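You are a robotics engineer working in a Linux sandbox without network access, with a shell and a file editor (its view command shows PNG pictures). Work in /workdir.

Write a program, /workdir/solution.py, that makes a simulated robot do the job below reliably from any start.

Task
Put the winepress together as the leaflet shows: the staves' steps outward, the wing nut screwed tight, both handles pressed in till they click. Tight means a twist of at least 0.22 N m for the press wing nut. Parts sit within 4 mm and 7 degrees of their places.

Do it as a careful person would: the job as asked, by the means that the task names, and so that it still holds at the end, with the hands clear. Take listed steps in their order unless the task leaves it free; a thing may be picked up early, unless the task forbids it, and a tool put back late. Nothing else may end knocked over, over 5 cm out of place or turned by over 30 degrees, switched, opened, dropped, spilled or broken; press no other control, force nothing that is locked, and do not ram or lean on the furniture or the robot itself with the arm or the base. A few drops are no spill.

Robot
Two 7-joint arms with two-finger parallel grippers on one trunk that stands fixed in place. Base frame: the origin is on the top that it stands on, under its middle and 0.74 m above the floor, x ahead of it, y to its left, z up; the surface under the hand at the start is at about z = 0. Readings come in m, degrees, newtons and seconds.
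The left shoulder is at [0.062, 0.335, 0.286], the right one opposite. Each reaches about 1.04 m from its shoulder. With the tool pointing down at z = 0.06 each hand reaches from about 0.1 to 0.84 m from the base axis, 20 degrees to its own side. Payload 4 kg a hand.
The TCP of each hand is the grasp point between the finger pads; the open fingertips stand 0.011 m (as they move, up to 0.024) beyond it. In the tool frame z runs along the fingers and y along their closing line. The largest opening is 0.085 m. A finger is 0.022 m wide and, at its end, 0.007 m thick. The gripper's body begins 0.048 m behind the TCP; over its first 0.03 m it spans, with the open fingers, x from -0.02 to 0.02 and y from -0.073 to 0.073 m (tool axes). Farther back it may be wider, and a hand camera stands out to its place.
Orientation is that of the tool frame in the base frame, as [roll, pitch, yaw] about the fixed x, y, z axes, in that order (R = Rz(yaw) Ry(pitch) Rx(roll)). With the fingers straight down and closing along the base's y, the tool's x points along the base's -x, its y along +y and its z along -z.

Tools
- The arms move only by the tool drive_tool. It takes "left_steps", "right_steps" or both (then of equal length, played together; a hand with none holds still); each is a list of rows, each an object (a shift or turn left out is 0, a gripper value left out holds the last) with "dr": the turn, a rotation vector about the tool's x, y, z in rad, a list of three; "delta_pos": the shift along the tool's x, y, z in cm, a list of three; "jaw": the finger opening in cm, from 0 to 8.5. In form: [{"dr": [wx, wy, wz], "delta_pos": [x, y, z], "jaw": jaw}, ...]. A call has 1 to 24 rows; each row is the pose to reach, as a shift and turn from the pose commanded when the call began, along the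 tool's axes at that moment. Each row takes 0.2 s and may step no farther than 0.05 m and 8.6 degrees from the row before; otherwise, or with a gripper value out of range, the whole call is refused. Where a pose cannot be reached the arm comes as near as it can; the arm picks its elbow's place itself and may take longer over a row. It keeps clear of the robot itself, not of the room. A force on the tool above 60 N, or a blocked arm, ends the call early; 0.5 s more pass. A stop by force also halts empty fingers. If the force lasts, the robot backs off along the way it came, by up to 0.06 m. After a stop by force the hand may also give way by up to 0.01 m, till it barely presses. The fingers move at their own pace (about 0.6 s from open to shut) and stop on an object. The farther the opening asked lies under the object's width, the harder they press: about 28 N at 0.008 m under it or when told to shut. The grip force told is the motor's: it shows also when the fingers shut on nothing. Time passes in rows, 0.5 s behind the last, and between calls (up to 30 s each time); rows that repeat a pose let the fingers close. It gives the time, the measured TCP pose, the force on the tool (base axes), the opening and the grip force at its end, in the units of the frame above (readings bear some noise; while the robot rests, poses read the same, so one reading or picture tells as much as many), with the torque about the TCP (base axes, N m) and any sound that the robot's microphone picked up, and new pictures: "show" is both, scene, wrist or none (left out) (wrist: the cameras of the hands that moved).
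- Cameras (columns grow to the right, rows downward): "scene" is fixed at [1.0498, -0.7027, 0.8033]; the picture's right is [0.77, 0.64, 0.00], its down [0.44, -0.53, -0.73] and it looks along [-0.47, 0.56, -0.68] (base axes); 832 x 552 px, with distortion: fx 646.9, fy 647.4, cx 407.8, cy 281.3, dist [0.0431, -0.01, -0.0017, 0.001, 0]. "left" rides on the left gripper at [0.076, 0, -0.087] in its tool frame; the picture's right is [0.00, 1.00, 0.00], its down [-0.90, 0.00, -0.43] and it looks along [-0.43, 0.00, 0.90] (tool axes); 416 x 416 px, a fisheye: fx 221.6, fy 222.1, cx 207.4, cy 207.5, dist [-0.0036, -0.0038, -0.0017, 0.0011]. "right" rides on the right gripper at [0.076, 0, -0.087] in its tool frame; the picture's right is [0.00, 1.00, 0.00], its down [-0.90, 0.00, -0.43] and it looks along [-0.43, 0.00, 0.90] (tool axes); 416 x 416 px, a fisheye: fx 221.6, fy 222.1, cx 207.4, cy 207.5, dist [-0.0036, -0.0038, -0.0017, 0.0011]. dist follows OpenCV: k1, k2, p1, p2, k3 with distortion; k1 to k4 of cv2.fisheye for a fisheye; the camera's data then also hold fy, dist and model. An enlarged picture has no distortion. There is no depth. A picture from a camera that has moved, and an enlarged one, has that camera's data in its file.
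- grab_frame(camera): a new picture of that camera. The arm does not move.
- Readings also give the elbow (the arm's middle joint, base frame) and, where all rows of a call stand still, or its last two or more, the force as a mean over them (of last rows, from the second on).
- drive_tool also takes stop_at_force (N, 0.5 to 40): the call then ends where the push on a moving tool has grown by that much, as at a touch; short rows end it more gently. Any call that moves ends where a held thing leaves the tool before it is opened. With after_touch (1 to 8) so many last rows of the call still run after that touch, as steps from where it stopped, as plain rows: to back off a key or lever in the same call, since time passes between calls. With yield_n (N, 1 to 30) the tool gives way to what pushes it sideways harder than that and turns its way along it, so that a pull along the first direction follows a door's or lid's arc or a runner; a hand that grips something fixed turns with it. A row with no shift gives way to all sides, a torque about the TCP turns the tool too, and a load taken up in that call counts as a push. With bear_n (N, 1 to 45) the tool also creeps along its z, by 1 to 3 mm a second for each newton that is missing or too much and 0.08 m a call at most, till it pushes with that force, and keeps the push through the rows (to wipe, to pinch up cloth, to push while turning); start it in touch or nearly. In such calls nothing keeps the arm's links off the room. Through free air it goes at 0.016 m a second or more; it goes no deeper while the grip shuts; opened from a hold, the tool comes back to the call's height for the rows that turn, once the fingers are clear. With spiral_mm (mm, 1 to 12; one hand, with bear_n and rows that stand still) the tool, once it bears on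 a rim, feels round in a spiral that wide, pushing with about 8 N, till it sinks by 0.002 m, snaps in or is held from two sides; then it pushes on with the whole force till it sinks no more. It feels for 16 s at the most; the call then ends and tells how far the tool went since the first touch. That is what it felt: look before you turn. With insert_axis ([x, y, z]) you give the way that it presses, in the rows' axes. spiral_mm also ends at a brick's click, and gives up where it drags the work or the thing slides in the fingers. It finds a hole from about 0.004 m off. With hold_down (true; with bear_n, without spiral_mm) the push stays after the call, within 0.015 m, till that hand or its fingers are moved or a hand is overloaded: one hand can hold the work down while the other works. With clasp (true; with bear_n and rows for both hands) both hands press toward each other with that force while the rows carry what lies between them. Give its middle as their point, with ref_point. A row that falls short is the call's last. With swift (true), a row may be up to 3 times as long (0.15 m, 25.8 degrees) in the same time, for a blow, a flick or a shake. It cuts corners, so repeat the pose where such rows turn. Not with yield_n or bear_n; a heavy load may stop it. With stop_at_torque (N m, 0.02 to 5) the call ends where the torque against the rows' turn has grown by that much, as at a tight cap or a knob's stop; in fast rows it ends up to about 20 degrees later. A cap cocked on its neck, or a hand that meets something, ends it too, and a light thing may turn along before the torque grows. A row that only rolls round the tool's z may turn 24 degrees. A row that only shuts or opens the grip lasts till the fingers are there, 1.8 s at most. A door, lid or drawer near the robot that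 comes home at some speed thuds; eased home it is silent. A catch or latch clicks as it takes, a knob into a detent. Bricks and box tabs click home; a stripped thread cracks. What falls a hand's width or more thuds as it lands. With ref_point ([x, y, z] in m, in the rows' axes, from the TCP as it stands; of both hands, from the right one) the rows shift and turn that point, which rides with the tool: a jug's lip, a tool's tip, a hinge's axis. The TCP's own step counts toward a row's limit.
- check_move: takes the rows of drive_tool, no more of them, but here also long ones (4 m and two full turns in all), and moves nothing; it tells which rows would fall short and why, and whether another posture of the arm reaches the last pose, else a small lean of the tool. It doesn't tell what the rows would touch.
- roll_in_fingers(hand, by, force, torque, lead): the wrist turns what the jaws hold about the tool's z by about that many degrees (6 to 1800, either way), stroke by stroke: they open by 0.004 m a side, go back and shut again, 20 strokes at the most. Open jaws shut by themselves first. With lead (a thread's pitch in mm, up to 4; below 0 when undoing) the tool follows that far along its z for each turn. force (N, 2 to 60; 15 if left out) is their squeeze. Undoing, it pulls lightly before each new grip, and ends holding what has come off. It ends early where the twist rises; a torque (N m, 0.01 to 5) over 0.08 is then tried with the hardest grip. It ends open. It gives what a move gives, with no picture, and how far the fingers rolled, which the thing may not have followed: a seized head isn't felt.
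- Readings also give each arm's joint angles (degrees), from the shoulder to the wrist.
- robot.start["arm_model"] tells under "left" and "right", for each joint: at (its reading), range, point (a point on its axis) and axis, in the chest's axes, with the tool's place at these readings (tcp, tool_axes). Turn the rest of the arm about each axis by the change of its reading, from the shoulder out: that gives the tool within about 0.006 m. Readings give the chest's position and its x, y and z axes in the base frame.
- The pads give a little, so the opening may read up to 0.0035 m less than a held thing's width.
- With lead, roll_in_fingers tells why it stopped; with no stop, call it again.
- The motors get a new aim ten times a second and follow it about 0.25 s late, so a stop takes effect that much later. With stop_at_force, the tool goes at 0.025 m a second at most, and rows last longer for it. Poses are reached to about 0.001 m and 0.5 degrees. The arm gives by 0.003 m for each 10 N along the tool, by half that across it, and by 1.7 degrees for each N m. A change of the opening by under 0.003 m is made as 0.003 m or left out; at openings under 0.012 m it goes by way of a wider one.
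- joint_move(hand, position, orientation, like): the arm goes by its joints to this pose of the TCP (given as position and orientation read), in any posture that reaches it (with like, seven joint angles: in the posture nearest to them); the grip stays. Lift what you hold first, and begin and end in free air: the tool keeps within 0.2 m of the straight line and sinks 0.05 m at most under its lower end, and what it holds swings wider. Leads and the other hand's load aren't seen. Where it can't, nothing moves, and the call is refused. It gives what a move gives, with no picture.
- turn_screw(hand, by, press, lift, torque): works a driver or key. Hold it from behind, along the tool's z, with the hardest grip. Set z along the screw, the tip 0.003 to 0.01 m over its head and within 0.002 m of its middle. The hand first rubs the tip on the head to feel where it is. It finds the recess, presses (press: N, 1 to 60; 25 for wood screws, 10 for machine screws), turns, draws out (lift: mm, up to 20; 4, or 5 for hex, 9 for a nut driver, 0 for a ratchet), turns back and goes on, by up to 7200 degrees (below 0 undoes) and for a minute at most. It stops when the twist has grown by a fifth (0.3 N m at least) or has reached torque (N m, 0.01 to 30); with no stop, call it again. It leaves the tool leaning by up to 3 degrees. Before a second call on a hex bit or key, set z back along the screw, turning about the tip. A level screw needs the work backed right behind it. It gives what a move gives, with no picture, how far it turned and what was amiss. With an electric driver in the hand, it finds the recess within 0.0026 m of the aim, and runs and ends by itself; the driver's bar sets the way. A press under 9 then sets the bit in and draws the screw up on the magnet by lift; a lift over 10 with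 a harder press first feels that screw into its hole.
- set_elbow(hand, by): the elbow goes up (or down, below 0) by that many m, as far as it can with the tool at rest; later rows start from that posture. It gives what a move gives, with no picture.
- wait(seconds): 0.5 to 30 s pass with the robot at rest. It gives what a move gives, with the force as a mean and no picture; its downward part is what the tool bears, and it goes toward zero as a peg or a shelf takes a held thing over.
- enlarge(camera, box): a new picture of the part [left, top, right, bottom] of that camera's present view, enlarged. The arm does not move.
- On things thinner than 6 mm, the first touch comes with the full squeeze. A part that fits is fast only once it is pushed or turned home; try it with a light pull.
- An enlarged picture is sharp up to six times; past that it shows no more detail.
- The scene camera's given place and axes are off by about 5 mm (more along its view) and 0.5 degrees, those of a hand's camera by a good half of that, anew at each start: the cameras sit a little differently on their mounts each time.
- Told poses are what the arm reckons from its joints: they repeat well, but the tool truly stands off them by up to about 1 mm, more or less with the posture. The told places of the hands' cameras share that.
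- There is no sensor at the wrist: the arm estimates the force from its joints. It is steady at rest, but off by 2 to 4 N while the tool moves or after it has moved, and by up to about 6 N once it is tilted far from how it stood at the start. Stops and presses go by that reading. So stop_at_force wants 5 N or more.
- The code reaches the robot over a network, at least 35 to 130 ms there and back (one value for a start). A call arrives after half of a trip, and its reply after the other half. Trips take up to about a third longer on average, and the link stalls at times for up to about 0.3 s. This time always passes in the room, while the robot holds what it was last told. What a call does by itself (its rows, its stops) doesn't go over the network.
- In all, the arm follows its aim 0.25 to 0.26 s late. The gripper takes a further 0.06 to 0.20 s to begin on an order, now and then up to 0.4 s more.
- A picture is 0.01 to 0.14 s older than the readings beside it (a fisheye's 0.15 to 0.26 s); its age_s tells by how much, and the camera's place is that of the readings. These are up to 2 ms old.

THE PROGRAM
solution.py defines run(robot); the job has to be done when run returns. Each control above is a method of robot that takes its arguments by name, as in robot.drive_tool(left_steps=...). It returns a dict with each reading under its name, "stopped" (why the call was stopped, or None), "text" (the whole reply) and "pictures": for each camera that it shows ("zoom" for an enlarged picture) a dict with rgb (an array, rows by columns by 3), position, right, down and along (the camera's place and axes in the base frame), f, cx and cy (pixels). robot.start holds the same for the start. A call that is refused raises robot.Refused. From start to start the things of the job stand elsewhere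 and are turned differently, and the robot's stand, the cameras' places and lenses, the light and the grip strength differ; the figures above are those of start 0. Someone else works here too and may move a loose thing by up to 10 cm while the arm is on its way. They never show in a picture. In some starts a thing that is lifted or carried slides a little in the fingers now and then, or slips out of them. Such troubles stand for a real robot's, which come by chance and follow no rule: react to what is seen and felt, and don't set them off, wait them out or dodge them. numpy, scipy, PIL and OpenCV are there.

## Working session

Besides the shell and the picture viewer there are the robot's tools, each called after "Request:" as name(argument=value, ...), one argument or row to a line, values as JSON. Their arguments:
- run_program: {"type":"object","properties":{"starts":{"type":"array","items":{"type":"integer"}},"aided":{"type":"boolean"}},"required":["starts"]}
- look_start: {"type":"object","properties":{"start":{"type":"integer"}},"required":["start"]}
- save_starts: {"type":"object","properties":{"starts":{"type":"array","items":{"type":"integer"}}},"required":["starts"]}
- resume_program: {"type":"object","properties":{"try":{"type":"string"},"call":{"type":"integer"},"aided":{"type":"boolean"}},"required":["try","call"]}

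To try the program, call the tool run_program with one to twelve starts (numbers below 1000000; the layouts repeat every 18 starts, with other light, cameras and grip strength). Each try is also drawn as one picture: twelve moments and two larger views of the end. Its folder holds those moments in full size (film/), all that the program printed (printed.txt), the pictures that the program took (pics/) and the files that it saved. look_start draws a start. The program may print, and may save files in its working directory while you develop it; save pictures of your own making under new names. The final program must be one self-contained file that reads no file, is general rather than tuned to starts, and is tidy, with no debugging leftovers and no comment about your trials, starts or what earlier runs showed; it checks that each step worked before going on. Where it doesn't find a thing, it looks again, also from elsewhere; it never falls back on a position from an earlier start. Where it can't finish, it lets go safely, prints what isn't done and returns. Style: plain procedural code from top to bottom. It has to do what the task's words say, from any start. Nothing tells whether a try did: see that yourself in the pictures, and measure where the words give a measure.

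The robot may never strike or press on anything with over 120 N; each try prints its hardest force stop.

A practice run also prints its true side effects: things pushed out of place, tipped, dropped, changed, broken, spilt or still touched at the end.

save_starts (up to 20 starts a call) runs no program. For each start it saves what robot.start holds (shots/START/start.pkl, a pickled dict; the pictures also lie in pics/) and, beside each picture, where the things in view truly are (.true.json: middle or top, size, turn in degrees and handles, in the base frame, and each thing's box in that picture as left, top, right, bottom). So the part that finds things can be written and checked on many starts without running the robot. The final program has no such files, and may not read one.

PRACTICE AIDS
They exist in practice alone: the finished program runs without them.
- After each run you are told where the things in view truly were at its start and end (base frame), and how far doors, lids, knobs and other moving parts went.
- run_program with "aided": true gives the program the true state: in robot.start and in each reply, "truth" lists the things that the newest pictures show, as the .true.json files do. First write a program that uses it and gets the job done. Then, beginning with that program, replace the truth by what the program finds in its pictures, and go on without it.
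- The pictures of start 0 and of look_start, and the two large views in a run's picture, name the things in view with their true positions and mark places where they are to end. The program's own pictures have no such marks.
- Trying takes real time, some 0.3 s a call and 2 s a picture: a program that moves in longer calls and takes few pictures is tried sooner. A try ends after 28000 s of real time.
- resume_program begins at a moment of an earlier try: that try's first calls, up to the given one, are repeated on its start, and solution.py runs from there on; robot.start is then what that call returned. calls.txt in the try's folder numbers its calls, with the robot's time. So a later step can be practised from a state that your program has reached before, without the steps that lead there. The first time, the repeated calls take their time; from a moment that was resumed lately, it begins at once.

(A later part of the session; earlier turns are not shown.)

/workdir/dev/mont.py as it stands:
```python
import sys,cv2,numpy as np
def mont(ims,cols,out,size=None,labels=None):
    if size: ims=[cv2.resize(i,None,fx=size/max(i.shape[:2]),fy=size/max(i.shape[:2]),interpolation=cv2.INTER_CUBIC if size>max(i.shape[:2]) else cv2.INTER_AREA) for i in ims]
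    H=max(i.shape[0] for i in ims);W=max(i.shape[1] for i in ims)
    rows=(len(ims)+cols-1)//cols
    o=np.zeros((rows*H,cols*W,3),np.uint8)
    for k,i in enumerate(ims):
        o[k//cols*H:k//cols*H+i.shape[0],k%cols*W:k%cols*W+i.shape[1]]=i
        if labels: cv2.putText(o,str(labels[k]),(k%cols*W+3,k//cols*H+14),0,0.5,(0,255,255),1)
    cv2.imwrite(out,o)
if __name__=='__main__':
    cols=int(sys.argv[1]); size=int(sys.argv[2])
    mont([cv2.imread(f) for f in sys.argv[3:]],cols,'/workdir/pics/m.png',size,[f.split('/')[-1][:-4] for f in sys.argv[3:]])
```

```bash
cd /workdir; cat dev/g_plan.py; cat dev/x_dev.py dev/y_log.py
```

```text
# ---------------------------------------------------------------- planning grips and ways

# Where a part can be pinched: the point between the pads, the heading of the closing line in degrees,
# the width there, how far the fingertips reach beyond the point (mm), and a cost for poorer pinches.
PINCHES = dict(stave=[((-3.1, 0, 86), 0, 10.75, 6, 0), ((-3.1, 0, 86), 90, 24, 10, 1.4),
                      ((-1.65, 0, 62), 0, 13.7, 8, 2), ((-1.65, 0, 62), 90, 24, 8, 2)],
               wide=[((79, 0, 7), 90, 13.4, 5.5, 0)], narrow=[((76.5, 0, 7), 90, 13.8, 5.5, 0)],
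               plate=[((0, 0, 41), 0, 30, 5, 0)], block=[((0, 0, 18), 0, 43.5, 6, 0)],
               collar=[((0, 0, 4.5), 0, 38, 3, 0)], nut=[((0, 0, 10), 90, 32, 7, 0)],
               handle=[((0, 0, 38), 90, 21.5, 9, 0), ((0, 0, 47), 90, 20, 9, 0.5), ((0, 0, 28), 90, 20, 9, 0.5),
                       ((0, 0, 10), 90, 17.8, 7, 1)])
SYMMETRY = dict(stave=360, wide=180, narrow=180, plate=30, block=90, collar=30, nut=180, handle=30)
MOST_LEAN = 58 * DEG


def lean_of(pose):
    return angle_between(pose[:3, 2], -Z)


def erect(body):
    return tilt_of(body['pose']) < 30 * DEG


def obstacles(hand, *spared):
    """The solids that this hand has to keep clear of, apart from the table and the mats."""
    solids = placed(hand_boxes(opening(other(hand))), aside(other(hand)))
    for body in all_but(ARM[hand]['held'], *spared):
        solids += raised_solids(body)
    return solids


def grasps(body):
    """The ways to take a part as it lies: the tool's pose, the part's width there, and a cost."""
    kind, pose = body['kind'], body['pose']
    if kind == 'handle' and not erect(body):
        side = unit(np.cross(Z, pose[:3, 2]))
        pose = frame(pose[:3, 3], np.column_stack([np.cross(side, pose[:3, 2]), side, pose[:3, 2]]))
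    slants = np.arange(-24, 25, 12) if erect(body) else np.arange(-120, 121, 7.5)
    flips = spins(360, 180 if SYMMETRY[kind] > 90 or not erect(body) else 360)
    for point, closing, width, beyond, cost in PINCHES[kind]:
        fingers = skin(hand_boxes(width * MM)[:4], 0.05)
        for spin in spins(360, SYMMETRY[kind]):
            pinch = pose @ spin @ upright(np.multiply(point, MM), (closing - 90) * DEG)
            if abs(pinch[2, 1]) > (0.5 if erect(body) else 0.2):
                continue
            for slant in slants * DEG:
                depth = (beyond - 11 * abs(np.sin(slant)) * erect(body)) * MM - fingertip(width * MM)
                start = pinch @ frame(rotation=turn(Y * slant) @ DOWN) @ frame(Z * depth)
                rise = max(0, 1.3 * MM - headroom(carry(start, fingers), 2 * MM))
                if lean_of(start) < MOST_LEAN and rise < 9 * MM:
                    for flip in flips:
                        yield shifted(start, Z * rise) @ flip, width * MM, cost + rise / 0.012 + abs(slant) * erect(body)


def awkward(hand, pose):
    """The cost of a pose for the arm: its strain, the tool's lean and the last joint's turn."""
    load = strain(hand, pose)
    if load > 0.9 or lean_of(pose) > MOST_LEAN:
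        return np.inf
    yaw = wrap(yaw_and_lean(hand, pose)[0] - bearing(hand, pose))
    return 1.5 * load ** 2 + 1.1 * lean_of(pose) + 0.05 * yaw ** 2


def arm_room(hand, pose, solids):
    """How far the arm's two long links stay from the solids with the tool at a pose."""
    shoulder, wrist = ARM[hand]['shoulder'], wrist_of(pose)
    slope = posture(hand, pose)[0][1] * DEG
    elbow = shoulder + UPPER_ARM * (np.sin(slope) * level(bearing(hand, pose)) + np.cos(slope) * Z)
    return gap(np.vstack([np.linspace(elbow, end, 16) for end in (shoulder, wrist)]), solids, 0.1) - 0.06


def crowding(hand, pose, width, solids):
    """The cost of the hand's nearness to things at a pose, and the opening to use there."""
    closed = gap(carry(pose, hand_points(width)), solids, min(6 * MM, arm_room(hand, pose, solids)))
    choices = []
    for spare, cost in ((12 * MM, 0), (6 * MM, 0.2)):
        room = gap(carry(pose, hand_points(width + spare)), solids, closed)
        cost += np.interp(room / MM, (-7, -3, -0.7, 0, 2.5, 6), (20, 9, 5, 0.8, 0.3, 0), left=np.inf)
        choices.append((cost, width + spare))
    return min(choices)


def release_pose(goal, grip):
    """Where the tool lets go: at the goal, or as much higher as the spindle keeps the palm."""
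    pose = goal @ inverse(grip)
    if distance(pose[:2, 3], the_stand()['pose'][:2, 3]) < 25 * MM:
        return shifted(pose, Z * max(0, SPINDLE_TOP - 44 * MM - pose[2, 3]))
    return pose


def ways_to(hand, grip, goals, entry):
    """The goals that a hand can serve with this grip, each with the cost for the arm."""
    for goal in goals:
        end = goal @ inverse(grip)
        if lean_of(end) < MOST_LEAN:
            yield awkward(hand, shifted(end, Z * entry)) + 0.5 * lean_of(end), goal


def best_plan(bodies, goals, entry):
    """The easiest way to take one of the bodies to one of the goals, entering from so high above; or None."""
    options = []
    for body in bodies:
        for start, width, cost in grasps(body):
            grip = inverse(start) @ body['pose']
            for hand in HANDS:
                first = cost + awkward(hand, start) + (0.4 + 5 * abs(start[1, 3])) * (hand != hand_for(start[:3, 3]))
                if first < np.inf:
                    now = ARM[hand]['aim']
                    first += 0.1 * angle_between(now[:3, 0], start[:3, 0]) + 0.5 * distance(now[:3, 3], start[:3, 3])
                    take = dict(hand=hand, body=body, start=start, width=width, grip=grip)
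                    options += [(first + last, take, goal) for last, goal in ways_to(hand, grip, goals, entry)]
    best, least, around = None, np.inf, {}
    for cost, take, goal in sorted(options, key=lambda option: option[0])[:1500]:
        if cost >= least:
            break
        key = take['hand'], id(take['body'])
        if key not in around:
            around[key] = obstacles(take['hand'], take['body'])
        if 'jaw' not in take:
            take['crowding'], take['jaw'] = crowding(take['hand'], take['start'], take['width'], around[key])
        if cost + take['crowding'] < least:
            end = release_pose(goal, take['grip'])
            cost += take['crowding'] + crowding(take['hand'], end, take['width'], around[key])[0]
            if cost < least:
                best, least = dict(take, goal=goal, cost=cost), cost
    return best


def best_goal(hand, goals, entry):
    """The easiest goal for the part that a hand holds, and the opening that lets it go there; or None."""
    grip, solids = ARM[hand]['grip'], obstacles(hand)
    best, least = None, np.inf
    for cost, goal in sorted(ways_to(hand, grip, goals, entry), key=lambda way: way[0]):
        if cost < least:
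            tight, jaw = crowding(hand, release_pose(goal, grip), ARM[hand]['width'], solids)
            if cost + tight < least:
                best, least = (goal, jaw), cost + tight
    return best


def free_spots(body, rest):
    """On each mat, the two places that have most room for a part in a pose of rest, turned any way."""
    solids = [solid for rival in all_but(body) for solid in raised_solids(rival)]
    radius = np.linalg.norm(carry(rest, body['model']['points'])[:, :2], axis=1).max()
    disc = np.vstack([circle(share * radius / MM, 5, 16)[:, :3] for share in (0.1, 0.4, 0.7, 1)])
    found = []
    for mat in known('mat', 'rack'):
        x, y = mat['model']['solids'][0]['reach'][:2] - radius - 0.01
        spots = carry(mat['pose'], [(s * x, t * y, MAT_TOP) for s in np.linspace(-1, 1, 11) for t in np.linspace(-1, 1, 9)])
        room = np.array([gap(spot + disc, solids, 0.06) for spot in spots])
        for _ in range(2):
            best = np.argmax(room - 0.1 * np.linalg.norm(spots - middle_of(body), axis=1))
            found += [spots[best]] * int(room[best] > 3 * MM)
            room[np.linalg.norm(spots - spots[best], axis=1) < 0.06] = -1
    return found


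def layovers(body):
    """Lists of poses in which a part may be set down to take it anew: standing, and lying as it is."""
    kind, up = body['kind'], body['pose'][:3, 2]
    rests = [frame()] * (kind != 'handle')
    if kind == 'handle':
        rests.append(resting(kind, (0, 84, 0)))
    elif not erect(body):
        rests.append(resting(kind, turn_vector(swing(up, level(heading(up))) @ body['pose'][:3, :3]) / DEG))
    return [[shifted(spin, spot) @ rest for spot in free_spots(body, rest) for spin in spins(360, 40)] for rest in rests]


def lookout(hand, body, yaw):
    """A tool pose from which the hand's camera sees the whole of a part, in front of the fingers."""
    points = points_of(body) - middle_of(body)
    place = middle_of(body) + (points @ level(yaw)).min() * level(yaw) + (points[:, 2].max() + 0.06) * Z
    return eased(hand, pointing(place, yaw))


def raised(hand, pose, height):
    return eased(hand, shifted(pose, Z * (height - pose[2, 3])))


def column(hand, pose, height):
    """Poses straight above or below a pose, as far as a height."""
    count = int(np.ceil(abs(height - pose[2, 3]) / 0.04))
    return [raised(hand, pose, z) for z in np.linspace(pose[2, 3], height, count + 1)[1:]]


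def make_room(hand, goal):
    """Sends the other hand home or, if this hand is or will be near there, farther aside."""
    rival = other(hand)
    way = [ARM[hand]['aim']] + between(hand, ARM[hand]['aim'], goal)
    places = np.vstack([carry(pose, [(0, 0, 0), (0.04, 0, -0.1), (0, 0, -0.31)]) for pose in way])
    near = (places[:, 1] * np.sign(ARM[rival]['shoulder'][1])).max() > 0.16
    berth = aside(rival) if near else home(rival)
    if distance(tool(rival)[:3, 3], berth[:3, 3]) > 0.02:
        cross(rival, berth)
        plumb(rival, berth)


def is_clear(hand, pose, points, solids):
    cloud = carry(pose, points)
    return cloud[:, 2].min() > 0.02 and gap(cloud, solids, 0.013) > 0.012 and arm_room(hand, pose, solids) > 0


def cross(hand, goal, jaw=None):
    """Crosses over to the goal's place, high enough to clear everything; a held part is kept low while it can be."""
    arm, solids = ARM[hand], obstacles(hand)
    points, height, foresight = hand_points(max(opening(hand), jaw or 0)), arm['aim'][2, 3], 0.1
    if arm['held']:
        points = np.vstack([points, carry(arm['grip'], arm['held']['model']['points'][::2])])
    else:
        height, foresight = max(height, goal[2, 3]), np.inf
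    way = [arm['aim']] + between(hand, arm['aim'], goal, 0.02)
    while len(way) > 1:
        free = sum(distance(pose[:2, 3], way[0][:2, 3]) < foresight for pose in way)
        while height < 0.45 and not all(is_clear(hand, raised(hand, p, height), points, solids) for p in way[:free]):
            height += 0.015
        while free < len(way) and is_clear(hand, raised(hand, way[free], height), points, solids):
            free += 1
        go(hand, *column(hand, arm['aim'], height))
        go(hand, raised(hand, way[free - 1], height), jaw=jaw)
        way = way[free - 1:]


def plumb(hand, goal):
    """Goes straight up or down to a pose."""
    go(hand, *column(hand, goal, ARM[hand]['aim'][2, 3])[-2::-1], goal)


def travel(hand, goal, jaw=None):
    make_room(hand, goal)
    cross(hand, goal, jaw)
    plumb(hand, goal)


def go_home(hand):
    if distance(tool(hand)[:3, 3], home(hand)[:3, 3]) > 0.005:
        travel(hand, home(hand))


import pickle,time
np.set_printoptions(precision=2,suppress=True,linewidth=170)
SHOT=[0]
def draw(v,bodies,others=(),k=1.5):
    im=cv2.resize(np.clip(v['image'],0,255).astype('u1')[...,::-1],None,fx=k,fy=k,interpolation=cv2.INTER_CUBIC)
    for b in bodies:
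        e=seen_edges(v,b,list(bodies)+list(others))
        if len(e)<4: continue
        uv=project(v,carry(b['pose'],e[:,:3])); _,_,miss,clear,sc=match_edges(v,b['pose'],e,1.2*MM)
        for p,m,c,s in zip(uv,miss,clear,sc):
            cv2.circle(im,tuple(np.round((p+.5)*k-.5).astype(int)),1,(0,255,255) if c>.25 and abs(m)<max(.8*MM,1/s) else (255,0,255),-1)
    return im
def show(tag,views,bodies,others=()):
    for v in views:
        SHOT[0]+=1; cv2.imwrite(f'd{SHOT[0]:03d}_{tag}.jpg',draw(v,bodies,others))
def P(T): return f'{T[:3,3]*1000} {turn_vector(T)/DEG}'
def save(name): pickle.dump((MOUNT,ARM,WORLD,LENS),open('/workdir/dev/'+name+'.pkl','wb'))
def load(robot,name):
    m,a,w,l=pickle.load(open('/workdir/dev/'+name+'.pkl','rb')); LINK['robot']=robot; READ.update(robot.start)
    MOUNT.update(m); ARM.update(a); WORLD[:]=w; LENS.update(l)
def add(kind,pose,**kw):
    b=dict(make_body(MODEL[kind],pose,FLAT),kind=kind,**kw); WORLD.append(b); return b
def get(kind,k=0): return [b for b in WORLD if b['kind']==kind][k]
import builtins
def print(*a,**k):
    with open('log.txt','a') as f: builtins.print(*a,**k,file=f)
def rep(tag,h,r=None):
    d=tool(h)[:3,3]-ARM[h]['aim'][:3,3]
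    print(tag,'t',READ['clock'],tool(h)[:3,3]*1000,'F',force(h),'T',READ[h+'_torque'],'o',opening(h),READ[h+'_grasp_force'],'|',' '.join(l for l in READ['text'].splitlines() if not l.startswith(('left','right','chest','clock','truth')))[:300])


import sys, traceback, copy
T0=time.time()
def _tag(): return f"[{READ.get('clock',0):.0f}s #{CALLS[0]} {time.time()-T0:.0f}r]"
CALLS=[0]; LASTFIT={}
def _wrap(name,after=None,before=None):
    f=globals()[name]
    def g(*a,**k):
        s=before(*a,**k) if before else None
        try: r=f(*a,**k)
        except Trouble as t:
            if after and name in('sight','watch','seen_seated','see_nut'): _shots(name+'_bad')
            raise
        if after: after(r,s,*a,**k)
        return r
    globals()[name]=g
def _act(r,s,control,**k):
    CALLS[0]+=1
    if control in('enlarge','grab_frame'): return
    x=' '.join(l for l in r['text'].splitlines() if not l.startswith(('left','right','chest','clock','truth')))
    if x.strip():
        h='left' if 'left_steps' in k or k.get('hand')=='left' else 'right'
        x=x.replace('the commanded pose is now the measured one','').replace('by the amount asked','')
        print('     ',_tag(),sys._getframe(3).f_code.co_name,h[0],tool(h)[:3,3]*1000,'F',force(h),'Tz',twist(h),'o',opening(h),x[:200])
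_wrap('act',_act)
def _fit(r,s,views,bodies,reaches,others=(),**k): LASTFIT.update(views=views,bodies=bodies,others=others)
_wrap('fit',_fit)
def _shots(tag,bodies=None):
    if LASTFIT: show(f"{len(FITTED)}_{tag}",LASTFIT['views'],bodies or LASTFIT['bodies'],[o for o in LASTFIT['others'] if not bodies or not any(o is b for b in bodies)])
def _sup(): return ' '.join(f"{b['kind']}={b['support']:.2f}/{b['shown']}" for b in LASTFIT['bodies'])
def _d(a,b): return f"{(b[:3,3]-a[:3,3])*1000} {turn_vector(b@inverse(a))/DEG}"
def _b(hand,body,*a): return body['pose'].copy(),the_stand()['pose'].copy()
def _sight(r,s,hand,body): print('  sight',_tag(),_d(s[0],body['pose']),'z',round(body['pose'][2,3]*1000,1),'tilt',round(tilt_of(body['pose'])/DEG),f"{merit(LASTFIT['views'],body):.2f}"); _shots('sight',[body])
_wrap('sight',_sight,_b)
def _watch(r,s,hand,cams,target=None):
    b=ARM[hand]['held']; R=tool(hand)[:3,:3].T
    print('  watch',_tag(),R@(b['pose'][:3,3]-s[0][:3,3])*1000,R@turn_vector(b['pose']@inverse(s[0]))/DEG,'st',(the_stand()['pose']-s[1])[:2,3]*1000,round(wrap(yaw_of(the_stand()['pose'])-yaw_of(s[1]))/DEG,1),_sup()); _shots('watch')
_wrap('watch',_watch,lambda hand,*a:_b(hand,ARM[hand]['held']))
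def _seat(r,s,body,*a): print('  seat',_tag(),r,P(inverse(the_stand()['pose']@body['seat'])@body['pose']),'st',(the_stand()['pose']-s[1])[:2,3]*1000,_sup()); _shots('seat')
_wrap('seen_seated',_seat,lambda body,*a:_b(0,body))
def _nut(r,s,hand,nut): print('  nut',_tag(),(nut['pose'][:3,3]-the_stand()['pose'][:3,3])*1000,'slip',round(wrap(yaw_of(nut['pose'])-yaw_of(s[0]),np.pi)/DEG,1),'stand',the_stand()['pose'][:2,3]*1000,round(yaw_of(the_stand()['pose'])/DEG,1),_sup())
_wrap('see_nut',_nut,_b)
_wrap('tighten',lambda r,s,hand,a:print('  tighten',r,twist(hand)))
def _take(plan):
    h=plan['hand']; e=plan['goal']@inverse(plan['grip'])
    print('  take',_tag(),h,plan['start'][:3,3]*1000,f"cost {plan['cost']:.1f} crowd {plan['crowding']:.1f} lean {lean_of(plan['start'])/DEG:.0f},{lean_of(e)/DEG:.0f} w {plan['width']*1000:.0f} jaw {plan['jaw']*1000:.0f}",'RELAY'*('layovers' in plan))
_wrap('take',lambda r,s,p:r or print('  PUT BACK'),_take)
_wrap('push_in',lambda r,s,hand,end,sl:print('  push',_tag(),r,(tool(hand)-end)[:3,3]*1000,'F',force(hand),'o',opening(hand),'q',np.round(READ[hand+'_joint angles']).astype(int)))
_wrap('press_handle',lambda r,s,b:print('  pressed',_tag(),HEARD))
def _world(r,s,*a):
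    print('world',_tag(),' '.join(f"{b['kind']}({b['pose'][0,3]*1000:.0f},{b['pose'][1,3]*1000:.0f},{b['pose'][2,3]*1000:.0f};{yaw_of(b['pose'])/DEG:.0f},{tilt_of(b['pose'])/DEG:.0f}|{b.get('merit',b.get('support',0)):.2f})" for b in WORLD if b['kind']!='stave' or 'merit' in b),missing())
for n in('survey','search','find_press'): _wrap(n,_world)
def _look(v,s,camera,*a):
    if sys._getframe(2).f_code.co_name=='calibrate': return
    f=sys._getframe(2); f=f.f_back if f.f_code.co_name=='<listcomp>' else f
    if f.f_code.co_name=='calibrate': return
    W=[{k:x for k,x in b.items() if k not in('views','model')} for b in WORLD]
    A={h:dict(ARM[h],held=None if not ARM[h]['held'] else [b is ARM[h]['held'] for b in WORLD].index(True)) for h in HANDS}
    R={k:x for k,x in READ.items() if k not in('pictures','truth')}
    pickle.dump((dict(v,image=cv2.imencode('.jpg',np.clip(v['image']+.5,0,255).astype('u1'),[1,98,cv2.IMWRITE_JPEG_SAMPLING_FACTOR,cv2.IMWRITE_JPEG_SAMPLING_FACTOR_444])[1]),W,A,R,MOUNT,FITTED),open(f'v{CALLS[0]:04d}_{len(FITTED)}_{f.f_code.co_name}_{camera}.pkl','wb'))
_wrap('look',_look)
def _go(r,s,hand,*g,**k):
    if ARM[hand]['held'] and g and sys._getframe(2).f_code.co_name=='cross': LEGS.append(f"{distance(s[:2,3],tool(hand)[:2,3])*1000:.0f}@{points_of(ARM[hand]['held'])[:,2].min()*1000:.0f}")
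LEGS=[]
_wrap('go',_go,lambda hand,*g,**k:tool(hand))
_wrap('cross',lambda r,s,*a:LEGS and print('  legs',*[l for l in LEGS if int(l.split('@')[0])>3]),lambda *a:LEGS.clear())
def _state():
    strip=lambda b:{k:v for k,v in b.items() if k!='views'}
    W=[strip(b) for b in WORLD]; A={h:dict(ARM[h],held=None if not ARM[h]['held'] else W[[b is ARM[h]['held'] for b in WORLD].index(True)]) for h in HANDS}
    pickle.dump((MOUNT,A,W,{c:dict(v,image=np.zeros(v['image'].shape[:2],'u1')) for c,v in LENS.items()},FITTED,(MISTAKEN,EMPTIED),CALLS[0]),open(f'state{len(FITTED)}.pkl','wb'))
def _build(kind): print(f'== {len(FITTED)} {kind}',_tag()); _state()
_wrap('build',None,_build)
_run=run
def run(robot):
    try:
        if RESUME:
            m,a,w,l,f,mi,c=pickle.load(open(RESUME,'rb')); LINK['robot']=robot; READ.update(robot.start)
            MOUNT.update(m); ARM.update(a); WORLD[:]=w; LENS.update(l); FITTED[:]=f; MISTAKEN[:]=mi[0]; EMPTIED.update(mi[1]); CALLS[0]=c
            g=globals(); real=g['build']; skip=[len(f)]
            def b2(kind):
                if skip[0]: skip[0]-=1
                else: real(kind)
            for n in('connect','calibrate','survey','swing_to','rise'): g[n]=lambda *a:None
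            g['build']=b2
        _run(robot)
        print('END',_tag(),len(FITTED),'stand',P(the_stand()['pose']))
        for k,p in FITTED: print('   ',k,f'r {np.hypot(*p[:2,3])*1000:.1f} z {p[2,3]*1000:.1f} tilt {tilt_of(p)/DEG:.1f} yaw {yaw_of(p)/DEG:.1f}',end=';')
        v=[look(c,extent(the_stand()),.01) for c in CAMERAS]
        cv2.imwrite('final.jpg',np.hstack([cv2.resize(np.clip(x['image'],0,255).astype('u1')[...,::-1],(416,416)) for x in v]))
    except Exception: print(traceback.format_exc())
RESUME=None
```

```bash
cd /workdir; cat dev/h_task.py; cat dev/lib.py dev/sm dev/slides dev/ed.py
```

```text
# ---------------------------------------------------------------- taking and setting down

LIFT = 32 * MM


def lower(hand, goal):
    """Feels its way to a pose, slowly at both ends; tells whether it got there without a touch."""
    poses = between(hand, ARM[hand]['aim'], goal, 2.5 * MM)
    if len(poses) > 10:
        poses = poses[:6] + poses[6:-3:4] + poses[-3:]
    return not drive(hand, poses, stop_at_force=8)['stopped']


def take(plan):
    """Grips a part and lifts it; tells whether it sits well, and has put it back if it does not."""
    hand, body = plan['hand'], plan['body']
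    arm, lay, name = ARM[hand], body['pose'], NAME[body['kind']]
    travel(hand, shifted(plan['start'], 0.025 * Z), plan['jaw'])
    if not lower(hand, plan['start']) and distance(tool(hand)[:3, 3], plan['start'][:3, 3]) > 2 * MM:
        raise Trouble(f'the fingers met something on their way to the {name}')
    set_jaw(hand, 0)
    if abs(opening(hand) - plan['width']) > 4 * MM:
        set_jaw(hand, max(plan['jaw'], opening(hand) + 8 * MM))
        raise Trouble(f'the fingers missed the {name}')
    arm.update(held=body, grip=plan['grip'], width=opening(hand))
    EMPTIED.add(body.pop('holder', None))
    go(hand, shifted(arm['aim'], LIFT * Z), step=0.01)
    pinched = carry(inverse(arm['grip']), 0.018 * Z)
    if not watch(hand, (hand, 'scene')):
        MISTAKEN.append((body['kind'], middle_of(body) - LIFT * Z))
        lower(hand, plan['start'])
        let_go(hand, plan['jaw'])
        raise Trouble(f'the fingers hold something other than the {name}')
    sunk = (carry(tool(hand), 0.018 * Z) - carry(body['pose'], pinched))[2]
    if sunk > 5 * MM:
        lower(hand, shifted(plan['start'], (sunk - MM) * Z))
        if tool(hand)[2, 3] - plan['start'][2, 3] - sunk < 3 * MM:
            let_go(hand, plan['jaw'])
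            body['pose'] = lay
            return False
        go(hand, shifted(plan['start'], (LIFT + sunk) * Z), step=0.01)
    return True


def let_go(hand, jaw):
    ARM[hand]['held'] = None
    set_jaw(hand, jaw)
    go(hand, *column(hand, ARM[hand]['aim'], ARM[hand]['aim'][2, 3] + 0.04))


def play_in_fingers(hand, slack):
    """The spread of a held part's pose: it can slide along the pads and swivel between them."""
    axes = tool(hand)[:3, :3]
    lever = ARM[hand]['held']['pose'][:3, 3] - carry(tool(hand), 0.018 * Z)
    spread = np.diag([1.5 * MM * slack, 0.7 * MM, MM * slack, 0.5 * DEG, 3 * DEG * slack, 0.7 * DEG])
    effect = np.block([[axes, np.cross(axes.T, lever).T], [np.zeros((3, 3)), axes]]) @ spread
    return effect @ effect.T


def slid_poses(hand, views):
    """The likeliest poses that a held part may have come to by sliding and swivelling in the fingers."""
    body, pads = ARM[hand]['held'], tool(hand) @ frame(0.018 * Z)
    poses = [body['pose']] + [body['pose'] @ upright((-6.2 * MM, 0, 0), np.pi)] * (body['kind'] == 'stave')
    poses = [turned_about(pads[:3, 3], pads[:3, 1] * angle * DEG, pose) for pose in poses for angle in range(-30, 31, 3)]
    return likeliest(views, body, poses, lattice(15 * MM * pads[:3, 0], 15 * MM * pads[:3, 2]))


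def watch(hand, cameras, target=None):
    """Sees how a held part sits in the fingers and, given a point on the press, where the press stands.

    Tells whether the part could be made out.
    """
    body = ARM[hand]['held']
    around = [] if target is None else [target + 0.045 * way for way in (X, -X, Y, -Y, -Z)]
    views = [look(camera, np.vstack([extent(body)] + around), 15 * MM) for camera in cameras]
    part = refit(views, body, [body['pose']], play_in_fingers(hand, 1), FINE)
    if part['support'] < 0.85:
        moved = refit(views, body, slid_poses(hand, views), play_in_fingers(hand, 2), FINE)
        part = moved if moved['support'] > part['support'] + 0.05 else part
    if target is not None:
        fit_with_press(views, body, part)
    if part['support'] > 0.55:
        body['pose'] = part['pose']
        ARM[hand]['grip'] = inverse(tool(hand)) @ part['pose']
    return part['support'] > 0.55


def fit_with_press(views, body, part):
    """Fits part, a copy of the body, together with the press, and notes where the press stands."""
    stand = the_stand()
    press = dict(stand, freedom=FLAT * (0.4, 0.4, 30, 1, 1, 0.15))
    fit(views, [part, press], FINE, all_but(body, stand), nudged=True)
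    if press['support'] < 0.5:
        raise Trouble('the press is not where it was')
    move_press(upright(press['pose'][:3, 3] * (1, 1, 0), yaw_of(press['pose'])))
    part['pose'] = shifted(part['pose'], -Z * press['pose'][2, 3])


def set_down(hand, goals):
    """Puts a held part down on a mat, at the easiest of the goals."""
    arm = ARM[hand]
    choice = best_goal(hand, goals, 0.01)
    if not choice:
        return False
    goal, jaw = choice
    travel(hand, shifted(goal @ inverse(arm['grip']), 0.03 * Z))
    watch(hand, (hand, 'scene'))
    go(hand, shifted(goal @ inverse(arm['grip']), 0.012 * Z))
    lower(hand, shifted(goal @ inverse(arm['grip']), -1.5 * MM * Z))
    let_go(hand, jaw)
    return True


def put_aside(hand):
    body = ARM[hand]['held']
    if not any(set_down(hand, goals) for goals in layovers(body)):
        raise Trouble(f'there is no room to put the {NAME[body["kind"]]} down')


# ---------------------------------------------------------------- building the press

ORDER = ['stave'] * 10 + ['wide', 'narrow', 'plate', 'block', 'block', 'collar', 'nut', 'handle', 'handle']
# Heights over the table: where a part comes to rest when it is put on, and where it first meets the press.
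SEAT = dict(wide=76 * MM, narrow=114 * MM, plate=54.5 * MM, block=99.5 * MM, collar=149.5 * MM, nut=169.8 * MM)
NUT_SEAT = 158.4 * MM
MOUTH = dict(stave=SOCKET_TOP, wide=STAVE_TOP, narrow=STAVE_TOP, handle=NUT_SEAT + 15.8 * MM)
NUT_PITCH = 1.75 * MM
TIGHT = 0.55


def seats(kind):
    """The poses that the next part of a kind may take, and how far above them it enters the press."""
    stand = the_stand()['pose']
    if kind == 'stave':
        places = [spin @ frame((SOCKET_RADIUS, 0, SOCKET_FLOOR)) for spin in spins(360, 36)]
    elif kind == 'handle':
        places = [fitted('nut')[0] @ frame((x * MM, 0, 5.9 * MM)) for x in (-46, 46)]
    else:
        places = [frame(Z * (SEAT[kind] + 25 * MM * len(fitted(kind))))]
    places = [stand @ p for p in places if all(distance(p[:3, 3], q[:3, 3]) > 0.015 for q in fitted(kind))]
    if kind == 'stave':
        shoulder = ARM[hand_for(np.mean([middle_of(b) for b in known('stave')], 0))]['shoulder']
        places = [max(places, key=lambda place: distance(place[:3, 3], shoulder))]
    goals = [upright(p[:3, 3], yaw_of(p)) @ spin for p in places for spin in spins(360, SYMMETRY[kind])]
    return goals, MOUTH.get(kind, SPINDLE_TOP) - goals[0][2, 3]


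def cost_from(body, pose, goals, entry):
    """What it would cost to take a body to one of the goals if it lay at this pose."""
    now, body['pose'] = body['pose'], pose
    plan = best_plan([body], goals, entry)
    body['pose'] = now
    return plan['cost'] if plan else np.inf


def choose(bodies):
    """A plan for one of the bodies: straight to its seat or, if that is too awkward, to a layover."""
    kind = bodies[0]['kind']
    seat_poses, entry = seats(kind)
    plan = best_plan(bodies, seat_poses, entry + 7 * MM)
    for body in bodies[:2]:
        goals, height, onward = seat_poses, entry + 7 * MM, 0
        for poses in layovers(body) if not plan or plan['cost'] > 4 else ():
            costs = np.array([cost_from(body, pose, goals, height) for pose in poses] + [np.inf])
            goals = [pose for pose, cost in zip(poses, costs) if cost < costs.min() + 0.7]
            height, onward = 0.01, onward + costs.min() + 0.7
            relay = best_plan([body], goals, height)
            if relay and (not plan or relay['cost'] + onward < plan['cost']):
                plan = dict(relay, layovers=goals, cost=relay['cost'] + onward)
    if not plan:
        raise Trouble(f'no grip was found for the {NAME[kind]}')
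    return plan


def fetch(kind):
    """Gets a part into a hand, gripped so that it can go to its seat; gives the hand."""
    for _ in range(6):
        if not known(kind):
            search(kind, LINK.get('last', the_stand()['pose'][:3, 3]))
        plan = choose(known(kind))
        hand, body = plan['hand'], plan['body']
        LINK['last'] = middle_of(body)
        travel(hand, lookout(hand, body, yaw_and_lean(hand, plan['start'])[0]), plan['jaw'])
        sight(hand, body)
        plan = choose([body])
        if not take(plan):
            continue
        if 'layovers' not in plan:
            return plan['hand']
        if not set_down(plan['hand'], plan['layovers']):
            put_aside(plan['hand'])
    raise Trouble(f'the {NAME[kind]} could not be gripped the right way')


def push_in(hand, end, slack):
    """Lowers the held part to the tool pose end, feeling round if it catches; tells whether it got there."""
    arm = ARM[hand]
    lower(hand, shifted(end, -2 * MM * Z))
    if tool(hand)[2, 3] - end[2, 3] > slack:
        drive(hand, [arm['aim']] * 2, bear_n=8, spiral_mm=4, insert_axis=(-arm['aim'][2, :3]).tolist())
        if tool(hand)[2, 3] - end[2, 3] > 2 * MM:
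            lower(hand, shifted(arm['aim'], Z * (end[2, 3] - 2 * MM - arm['aim'][2, 3])))
    return tool(hand)[2, 3] - end[2, 3] < slack


def insert(hand):
    """Puts the held part into its seat and lets it go; from then on it rides with the press."""
    arm, stand = ARM[hand], the_stand()
    kind = arm['held']['kind']
    goals, entry = seats(kind)
    choice = best_goal(hand, goals, entry + 7 * MM)
    if not choice:
        put_aside(hand)
        raise Trouble(f'the {NAME[kind]} sat awry in the fingers')
    seat, jaw = inverse(stand['pose']) @ choice[0], choice[1]

    def above(height):
        pose = shifted(stand['pose'] @ seat @ inverse(arm['grip']), Z * (entry + height))
        if strain(hand, pose) > 1 or np.linalg.norm(turn_vector(inverse(planned) @ pose)) > 30 * DEG:
            raise Trouble(f'the {NAME[kind]} has turned in the fingers')
        return pose

    planned, mouth = choice[0] @ inverse(arm['grip']), choice[0][:3, 3] + Z * entry
    make_room(hand, above(7 * MM))
    cross(hand, above(7 * MM))
    watch(hand, ('scene', other(hand)), mouth)
    for attempt in range(3):
        plumb(hand, above(7 * MM))
        if not watch(hand, CAMERAS if attempt or kind in ('wide', 'narrow', 'handle') else (hand, 'scene'), mouth):
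            raise Trouble(f'the {NAME[kind]} cannot be made out in the fingers')
        go(hand, above(3.5 * MM))
        if push_in(hand, release_pose(stand['pose'] @ seat, arm['grip']), min(5 * MM, entry / 2)):
            arm['held']['seat'] = seat
            return let_go(hand, jaw)
    raise Trouble(f'the {NAME[kind]} would not go in')


def seen_seated(body, cameras, heights):
    """Whether these cameras show a part in its seat; it is also looked for at the heights (mm) over it."""
    stand = the_stand()
    body['pose'] = stand['pose'] @ body['seat']
    views = [look(camera, extent(body), 20 * MM) for camera in cameras]
    poses = [shifted(body['pose'], Z * height * MM) for height in heights]
    part = refit(views, body, poses, LOOSE * (0.4, 0.4, 0.7, 0.3, 0.3, 0.2), FINE)
    fit_with_press(views, body, part)
    body['pose'] = part['pose']
    miss = inverse(stand['pose'] @ body['seat']) @ part['pose']
    return part['support'] > 0.55 and np.linalg.norm(miss[:3, 3]) < 3.3 * MM and tilt_of(miss) < 5 * DEG


def check_seat(body):
    """Makes sure by sight that a part sits in its seat; if it does not, it counts as loose again."""
    hand = min(HANDS, key=lambda h: distance(tool(h)[:3, 3], middle_of(body)))
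    if not seen_seated(body, (hand, 'scene'), [0]):
        withdraw()
        find_press()
        if not seen_seated(body, CAMERAS, range(0, 41, 4)):
            del body['seat']
            raise Trouble(f'the {NAME[body["kind"]]} is not seated')


def twist(hand):
    return READ[hand + '_torque'][2]


def turn_nut(hand, angle, step, **options):
    """Turns the gripped nut clockwise by rows of step; tells whether the torque stopped it."""
    start = ARM[hand]['aim']
    poses = [start @ frame(Z * a * NUT_PITCH / (2 * np.pi), turn(Z * a)) for a in np.arange(step, angle + DEG / 2, step)]
    return bool(drive(hand, poses, **options)['stopped'])


def tighten(hand, angle):
    """Turns the nut slowly, through about the angle at most; tells whether it got tight."""
    end = yaw_and_lean(hand, tool(hand))[0] - angle
    while yaw_and_lean(hand, tool(hand))[0] > end:
        if turn_nut(hand, 20 * DEG, DEG, stop_at_torque=0.35) or twist(hand) > 0.35:
            for _ in range(7):
                drive(hand, [ARM[hand]['aim'] @ frame(rotation=turn(Z * 0.8 * DEG))] * 3)
                if twist(hand) > TIGHT and act('wait', seconds=0.5) and twist(hand) > TIGHT:
                    return True
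    return False


def see_nut(hand, nut):
    views = [look(hand, extent(nut)), look('scene', extent(the_stand()))]
    freedom = np.array([MM, MM, MM, 0.01, 0.01, 0.2])
    part = refit(views, nut, [nut['pose']], freedom)
    if part['support'] < 0.8:
        part = refit(views, nut, [nut['pose'] @ spin for spin in spins(180, 12)], freedom)
    fit_with_press(views, nut, part)
    if part['support'] < 0.5:
        raise Trouble('the wing nut is not to be seen')
    nut['pose'] = upright(part['pose'][:3, 3], yaw_of(part['pose']))


def screw_nut(nut):
    """Runs the nut down by half turns, gripping its hub between the wings, and tightens it."""
    hand = min(HANDS, key=lambda h: strain(h, pointing(nut['pose'][:3, 3] + 0.05 * Z, 0)) + 0.1 * (h != 'left'))
    stopped = False
    for _ in range(26):
        hub = nut['pose'][:3, 3] + 26.5 * MM * Z
        ahead = bearing(hand, pointing(hub, 0))
        wings = 60 * DEG + wrap(yaw_of(nut['pose']) - ahead - 60 * DEG, np.pi)
        start = pointing(hub, ahead + wings)
        travel(hand, shifted(start, 0.012 * Z), 44 * MM)
        if not lower(hand, start):
            raise Trouble('the fingers came down on the wing nut')
        set_jaw(hand, 0)
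        if abs(opening(hand) - 32 * MM) > 2.5 * MM:
            set_jaw(hand, opening(hand) + 10 * MM)
            raise Trouble('the fingers missed the hub of the wing nut')
        angle = min(180 * DEG, wings + 90 * DEG)
        if stopped or nut['pose'][2, 3] < NUT_SEAT + 1.5 * MM:
            tight, stopped = tighten(hand, angle - 10 * DEG), False
        else:
            tight, stopped = False, turn_nut(hand, angle, 10 * DEG, stop_at_torque=0.6)
        nut['pose'] = shifted(tool(hand), -26.5 * MM * Z) @ frame(rotation=DOWN) @ upright((0, 0, 0), 24 * DEG * tight)
        set_jaw(hand, 44 * MM)
        go(hand, shifted(ARM[hand]['aim'], 0.03 * Z))
        see_nut(hand, nut)
        if tight and nut['pose'][2, 3] < NUT_SEAT + 1.5 * MM:
            return
    raise Trouble('the wing nut did not get tight')


def press_handle(handle):
    """Presses a handle home with the shut fingers, harder step by step till it clicks."""
    top = carry(handle['pose'], 51.5 * MM * Z)
    hand = min(HANDS, key=lambda h: distance(ARM[h]['shoulder'], top) + 0.1 * (ARM[h]['aim'][2, 3] > 0.4))
    pose = eased(hand, pointing(top + 0.05 * Z, bearing(hand, pointing(top, 0))))
    pose = frame(top + 5 * MM * Z, pose[:3, :3]) @ frame(-Z * fingertip(0))
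    travel(hand, shifted(pose, 0.015 * Z), 0)
    go(hand, pose)
    idle = force(hand)[2]
    for depth in np.arange(3, 60, 2.5) * MM:
        clicked = 'snap' in HEARD
        reply = drive(hand, [shifted(pose, -Z * depth)] * 3)
        if clicked or reply['stopped'] or force(hand)[2] - idle > 50 or tool(hand)[2, 3] < pose[2, 3] - 0.011:
            break
    go(hand, shifted(pose, 0.015 * Z), step=0.015)
    if 'snap' not in HEARD:
        raise Trouble('the handle did not click')


def add_part(kind):
    """Brings the next part to its place on the press and makes it fast."""
    stand = the_stand()
    holding = [hand for hand in HANDS if ARM[hand]['held']]
    if not any('seat' in body for body in known(kind)):
        hand = holding[0] if holding else fetch(kind)
        HEARD.clear()
        insert(hand)
    body = next(body for body in known(kind) if 'seat' in body)
    if not body.get('checked'):
        check_seat(body)
        body['checked'] = True
    if kind == 'nut':
        screw_nut(body)
    if kind == 'handle' and 'snap' not in HEARD:
        press_handle(body)
    place = inverse(stand['pose']) @ body['pose']
    forget(body)
    FITTED.append((kind, place))
    stand['model'] = joined(stand['model'], body['model'], place)


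def withdraw():
    for hand in sorted(HANDS, key=lambda h: tool(h)[2, 3]):
        ARM[hand]['aim'] = tool(hand)
        go_home(hand)


def build(kind):
    """Adds one part; after a mishap it steps back, looks at the press again and tries anew."""
    for attempt in range(8):
        try:
            if attempt:
                withdraw()
                find_press()
                if not any(ARM[hand]['held'] or 'seat' in body for hand in HANDS for body in WORLD):
                    survey()
            for hand in HANDS:
                if ARM[hand]['held'] and attempt % 3 == 2:
                    put_aside(hand)
            return add_part(kind)
        except Trouble as trouble:
            print(f'Trying again: {trouble}.')
    raise Trouble(f'the {NAME[kind]} could not be fitted')


def run(robot):
    connect(robot)
    try:
        rise()
        calibrate()
        survey()
        for kind in ORDER:
            build(kind)
    except (Trouble, robot.Refused) as trouble:
        left = [NAME[kind] for kind in ORDER[len(FITTED):]]
        print(f'Stopped: {trouble}. Not done: {", ".join(left)}.')
    for hand in HANDS:
        try:
            if ARM[hand]['held']:
                put_aside(hand)
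            go_home(hand)
        except (Trouble, robot.Refused) as trouble:
            print(f'The {hand} hand could not be cleared: {trouble}.')
import time,sys,pickle,json,os; sys.path.insert(0,'/workdir/dev')
from mont import mont
exec(''.join(open('/workdir/dev/'+f+'.py').read() for f in ['a_geom','b_shapes','c_parts','d_fit','e_arm','f_find','g_plan','h_task','x_dev'] if os.path.exists('/workdir/dev/'+f+'.py')))
import builtins; print=builtins.print
def survey_data(k):
    o,_,a,r=pickle.load(open(f'/workdir/runs/020_start{k}/survey.pkl','rb'))
    for v in o.values(): v['image']=v['image'].astype('f')
    ARM.update(a); READ.update(r); reset_mounts(); return o
def ray(v,u,w):
    T=camera_pose(v); d=np.r_[(np.array([u,w])-v['c'])/v['f'],1.]
    for _ in range(30): d[:2]+=(np.array([u,w])-pixels(v,d))/v['f']*(1 if v['lens']!='fisheye' else 1+d[:2]@d[:2]*.5)
    return T[:3,3],unit(T[:3,:3]@d)
def tri(*rays):
    A=sum(np.eye(3)-np.outer(d,d) for c,d in rays); b=sum((np.eye(3)-np.outer(d,d))@c for c,d in rays); p=np.linalg.solve(A,b); return p*1000,[round(np.linalg.norm(np.cross(p-c,d))*1000,1) for c,d in rays]
def onz(r,z): return (r[0]+r[1]*(z-r[0][2])/r[1][2])*1000
KS=(0,1,2,3,4,5,6,7,8,9,10,11,13,14,16,17)
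def tiles_data(k):
    import glob
    cal,whole,tiles,m,sp,a,l,r=pickle.load(open(glob.glob(f'/workdir/runs/02[12]_start{k}/survey.pkl')[0],'rb'))
    for v in cal+list(whole.values())+sum(tiles.values(),[]): v['image']=v['image'].astype('f')
    ARM.update(a); READ.update(r); LENS.update(l); MOUNT.update(m); WORLD.clear(); return cal,whole,tiles,sp
def truth(k): return json.load(open(f'/workdir/shots/{k}/pics/000_scene.true.json'))['things']
def u8(v): return np.ascontiguousarray(np.clip(v['image'],0,255).astype('u1')[...,::-1])
def yaws(lo,hi,step): return [upright((0,0,0),a*DEG) for a in np.arange(lo,hi,step)]
def ready(k):
    cal,whole,tiles,sp=tiles_data(k); m,sp,nu=pickle.load(open('/workdir/dev/cals.pkl','rb'))[k]; MOUNT.update(m)
    for v,n in zip(cal,nu): v['nudge']=n
    st=add('stand',sp); return cal,whole,tiles,st
def loadv(f):
    v,W,A,R,M,F=pickle.load(open(f,'rb')); v['image']=cv2.imdecode(v['image'],1).astype('f')
    WORLD[:]=[dict(b,model=MODEL[b['kind']]) for b in W]; FITTED[:]=F; MOUNT.update(M); READ.update(R)
    for k,p in F: the_stand()['model']=joined(the_stand()['model'],MODEL[k],p)
    for h in HANDS: ARM[h]=dict(A[h],held=None if A[h]['held'] is None else WORLD[A[h]['held']])
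    return v
def justv(f):
    v=pickle.load(open(f,'rb'))[0]; v['image']=cv2.imdecode(v['image'],1).astype('f'); return v
#!/bin/bash
cd /workdir/runs
for d in $1_start*; do echo "#### $d $(grep -c 'push_in' $d/log.txt) spirals; sight min $(grep '^  sight' $d/log.txt | awk '{print $NF}' | sort -n | head -1); $(grep -o 'tighten True.*' $d/log.txt)"; grep -E "^== |Trying|Stopped|^END|Traceback|Error|could not|RELAY|PUT BACK" $d/log.txt | grep -v "^== " -B1 | grep -v '^--' | cut -c1-150; done
#!/usr/bin/env python3
import re,glob,sys,numpy as np
for f in sorted(glob.glob(f'/workdir/runs/{sys.argv[1]}_*/log.txt')):
    part=''
    for l in open(f):
        if l.startswith('=='): part=l.split('[')[0]
        if l.startswith('  watch'):
            a=re.findall(r'\[([^\]]*)\]',l); d=np.array(a[1].split(),float); r=np.array(a[2].split(),float)
            s=[float(x) for x in re.findall(r'=([0-9.]+)/',l)]
            if abs(d).max()>3.5 or abs(r[1])>5 or min(s)<.75: print(f[14:26],part,l[7:140].strip())
import re
def sub(f,a,b,n=1):
    p='/workdir/dev/'+f+'.py'; s=open(p).read()
    assert s.count(a)>=1,(f,a)
    assert n!=1 or s.count(a)==1,(f,a,s.count(a))
    open(p,'w').write(s.replace(a,b))
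def func(f,name,new):
    p='/workdir/dev/'+f+'.py'; s=open(p).read()
    m=re.search(r'^def '+name+r'\(.*?(?=^\n\n\S|\Z)',s,re.S|re.M); assert m,(f,name)
    open(p,'w').write(s[:m.start()]+(new.strip('\n')+'\n' if new else '')+s[m.end()+(0 if new else 2):])
```

```bash
cd /workdir; dev/sm 026; sed -n '/^== 4 /,/^== 5 /p' runs/026_start10/log.txt | cut -c1-220
```

```text
#### 026_start10 1 spirals; sight min 0.71; tighten True 0.58
== 4 stave [205s #148 546r]
  PUT BACK
Trying again: the stave has turned in the fingers.
Trying again: the stave sat awry in the fingers.
== 6 stave [387s #269 1013r]
Trying again: the stave slipped out of the fingers.
== 9 stave [543s #381 1386r]
  take [551s #384 1409r] right [ 542.02 -145.73   28.94] cost 11.9 crowd 0.0 lean 30,30 w 24 jaw 36 RELAY
  take [599s #408 1531r] left [611.57 261.09  33.93] cost 6.9 crowd 0.0 lean 53,38 w 24 jaw 36 RELAY
== 10 wide [671s #458 1676r]
Trying again: the wide hoop slipped out of the fingers.
Trying again: the wide hoop is not where it was seen.
Trying again: the fingers missed the wide hoop.
== 17 handle [1315s #901 3801r]
Trying again: the handle slipped out of the fingers.
== 18 handle [1411s #976 4089r]
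END [1462s #1019 4286r] 19 stand [581.86 -41.57   0.  ] [  -0.    -0.  -179.5]
#### 026_start13 1 spirals; sight min 0.82; tighten True 0.67
== 18 handle [981s #695 3113r]
END [1042s #742 3270r] 19 stand [598.25 -52.09  -0.  ] [ 0.    0.   81.83]
#### 026_start17 1 spirals; sight min 0.87; tighten True 0.73
== 15 collar [572s #436 1449r]
Trying again: the thrust collar slipped out of the fingers.
== 17 handle [985s #679 3020r]
Trying again: the handle is not where it was seen.
== 18 handle [1066s #744 3240r]
END [1131s #787 3435r] 19 stand [563.03  19.07  -0.  ] [  -0.    -0.  -157.6]
#### 026_start7 3 spirals; sight min 0.84; tighten True 0.7
== 17 handle [913s #637 2755r]
Trying again: the handle is not where it was seen.
  take [966s #668 2909r] left [371.2  199.82  36.38] cost 3.4 crowd 0.0 lean 0,2 w 22 jaw 34 RELAY
== 18 handle [1054s #724 3138r]
  take [1074s #727 3203r] left [483.83 128.36  36.45] cost 3.2 crowd 0.0 lean 0,2 w 22 jaw 34 RELAY
END [1176s #788 3441r] 19 stand [423.97  -8.09   0.  ] [ 0.    0.   80.72]
== 4 stave [205s #148 546r]
  sight [212s #151 557r] [-3.03 -0.24  0.  ] [-0.  -0.   0.1] z 8.0 tilt 0 0.91
  take [212s #151 557r] right [ 632.77 -248.67  113.11] cost 1.1 crowd 0.0 lean 0,0 w 11 jaw 23 
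  watch [220s #158 579r] [ 0.03  1.31 11.97] [-1.24  1.06 -0.23] st [0. 0.] 0.0 stave=0.96/319
  PUT BACK
  sight [228s #165 604r] [-3.27 -0.4   0.  ] [-0.   -0.   -0.44] z 8.0 tilt 0 0.91
  take [228s #165 604r] right [ 632.74 -304.81  113.11] cost 1.1 crowd 0.0 lean 0,0 w 11 jaw 23 
  watch [236s #172 624r] [-2.06  0.25  1.38] [-0.77 -0.58 -0.66] st [0. 0.] 0.0 stave=0.95/295
  legs 219@128 100@189
  watch [243s #178 648r] [ 3.59  4.33 -6.61] [ -0.92   0.76 177.29] st [-0.09  0.69] -0.1 stave=0.84/281 stand=0.82/1563
Trying again: the stave has turned in the fingers.
  legs 344@195
world [248s #183 663r] stand(581,-42,-0;-179,0|0.97) mat(516,297,-0;3,0|0.67) rack(514,-305,0;0,0|0.55) leaflet(312,-80,-0;-4,0|0.80) tub(319,-574,0;-0,0|0.73) collar(376,-278,10;0,1|1.32) nut(647,420,9;37,1|1.28) block(
  legs 134@310
  watch [253s #187 677r] [-0.34 -4.6   3.32] [   0.12    0.33 -177.5 ] st [0. 0.] 0.0 stave=0.93/271
      [262s #190 701r] lower r [ 487.  -186.9  113.6] F [0.4 0.2 3. ] Tz -0.03 o 0.0108 stopped in row 6 (right hand): the force on the tool changed by as much as was asked; the commanded pose now lies on the row's line,
Trying again: the stave sat awry in the fingers.
world [274s #199 728r] stand(582,-42,-0;-179,0|0.97) mat(516,297,-0;3,0|0.67) rack(514,-305,0;0,0|0.55) leaflet(312,-80,-0;-4,0|0.80) tub(319,-574,0;-0,0|0.73) collar(376,-278,10;0,1|1.32) nut(647,420,9;37,1|1.28) block(
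world [274s #218 855r] stand(582,-42,-0;-179,0|0.97) mat(516,297,0;3,0|0.68) rack(514,-305,0;0,0|0.55) leaflet(312,-80,-0;-4,0|0.79) tub(319,-576,0;-2,0|0.70) block(466,-286,10;1,1|1.32) plate(409,-379,10;3,0|1.28) colla
  sight [330s #221 871r] [ 4.38 -6.93  0.2 ] [  3.98  -3.2  178.58] z 8.0 tilt 0 1.00
  take [330s #221 871r] right [ 496.56 -185.4   115.55] cost 3.2 crowd 0.0 lean 24,24 w 11 jaw 23 
  watch [338s #228 892r] [-0.63  0.6  -1.6 ] [-0.07 -0.37 -0.06] st [0. 0.] 0.0 stave=0.93/272
  legs 187@71 12@146
  watch [349s #235 923r] [-1.4   0.49  0.61] [-0.5   0.65 -1.99] st [0.41 0.81] -0.1 stave=0.85/331 stand=0.84/1517
  watch [352s #238 932r] [ 1.32 -0.16  0.38] [-0.15 -0.08  1.9 ] st [-1.14 -0.63] -0.1 stave=0.91/289 stand=0.90/1130
  push [356s #240 941r] True [-0.03  0.24  1.1 ] F [-1.   0.2  6.1] o 0.0111 q [  7  48 -54  95  70  51 108]
  seat [358s #244 948r] True [0.42 0.59 0.48] [ 0.15 -0.35  2.12] st [-0.4  0.4] stave=0.97/308 stand=0.88/979
== 5 stave [358s #244 948r]
```

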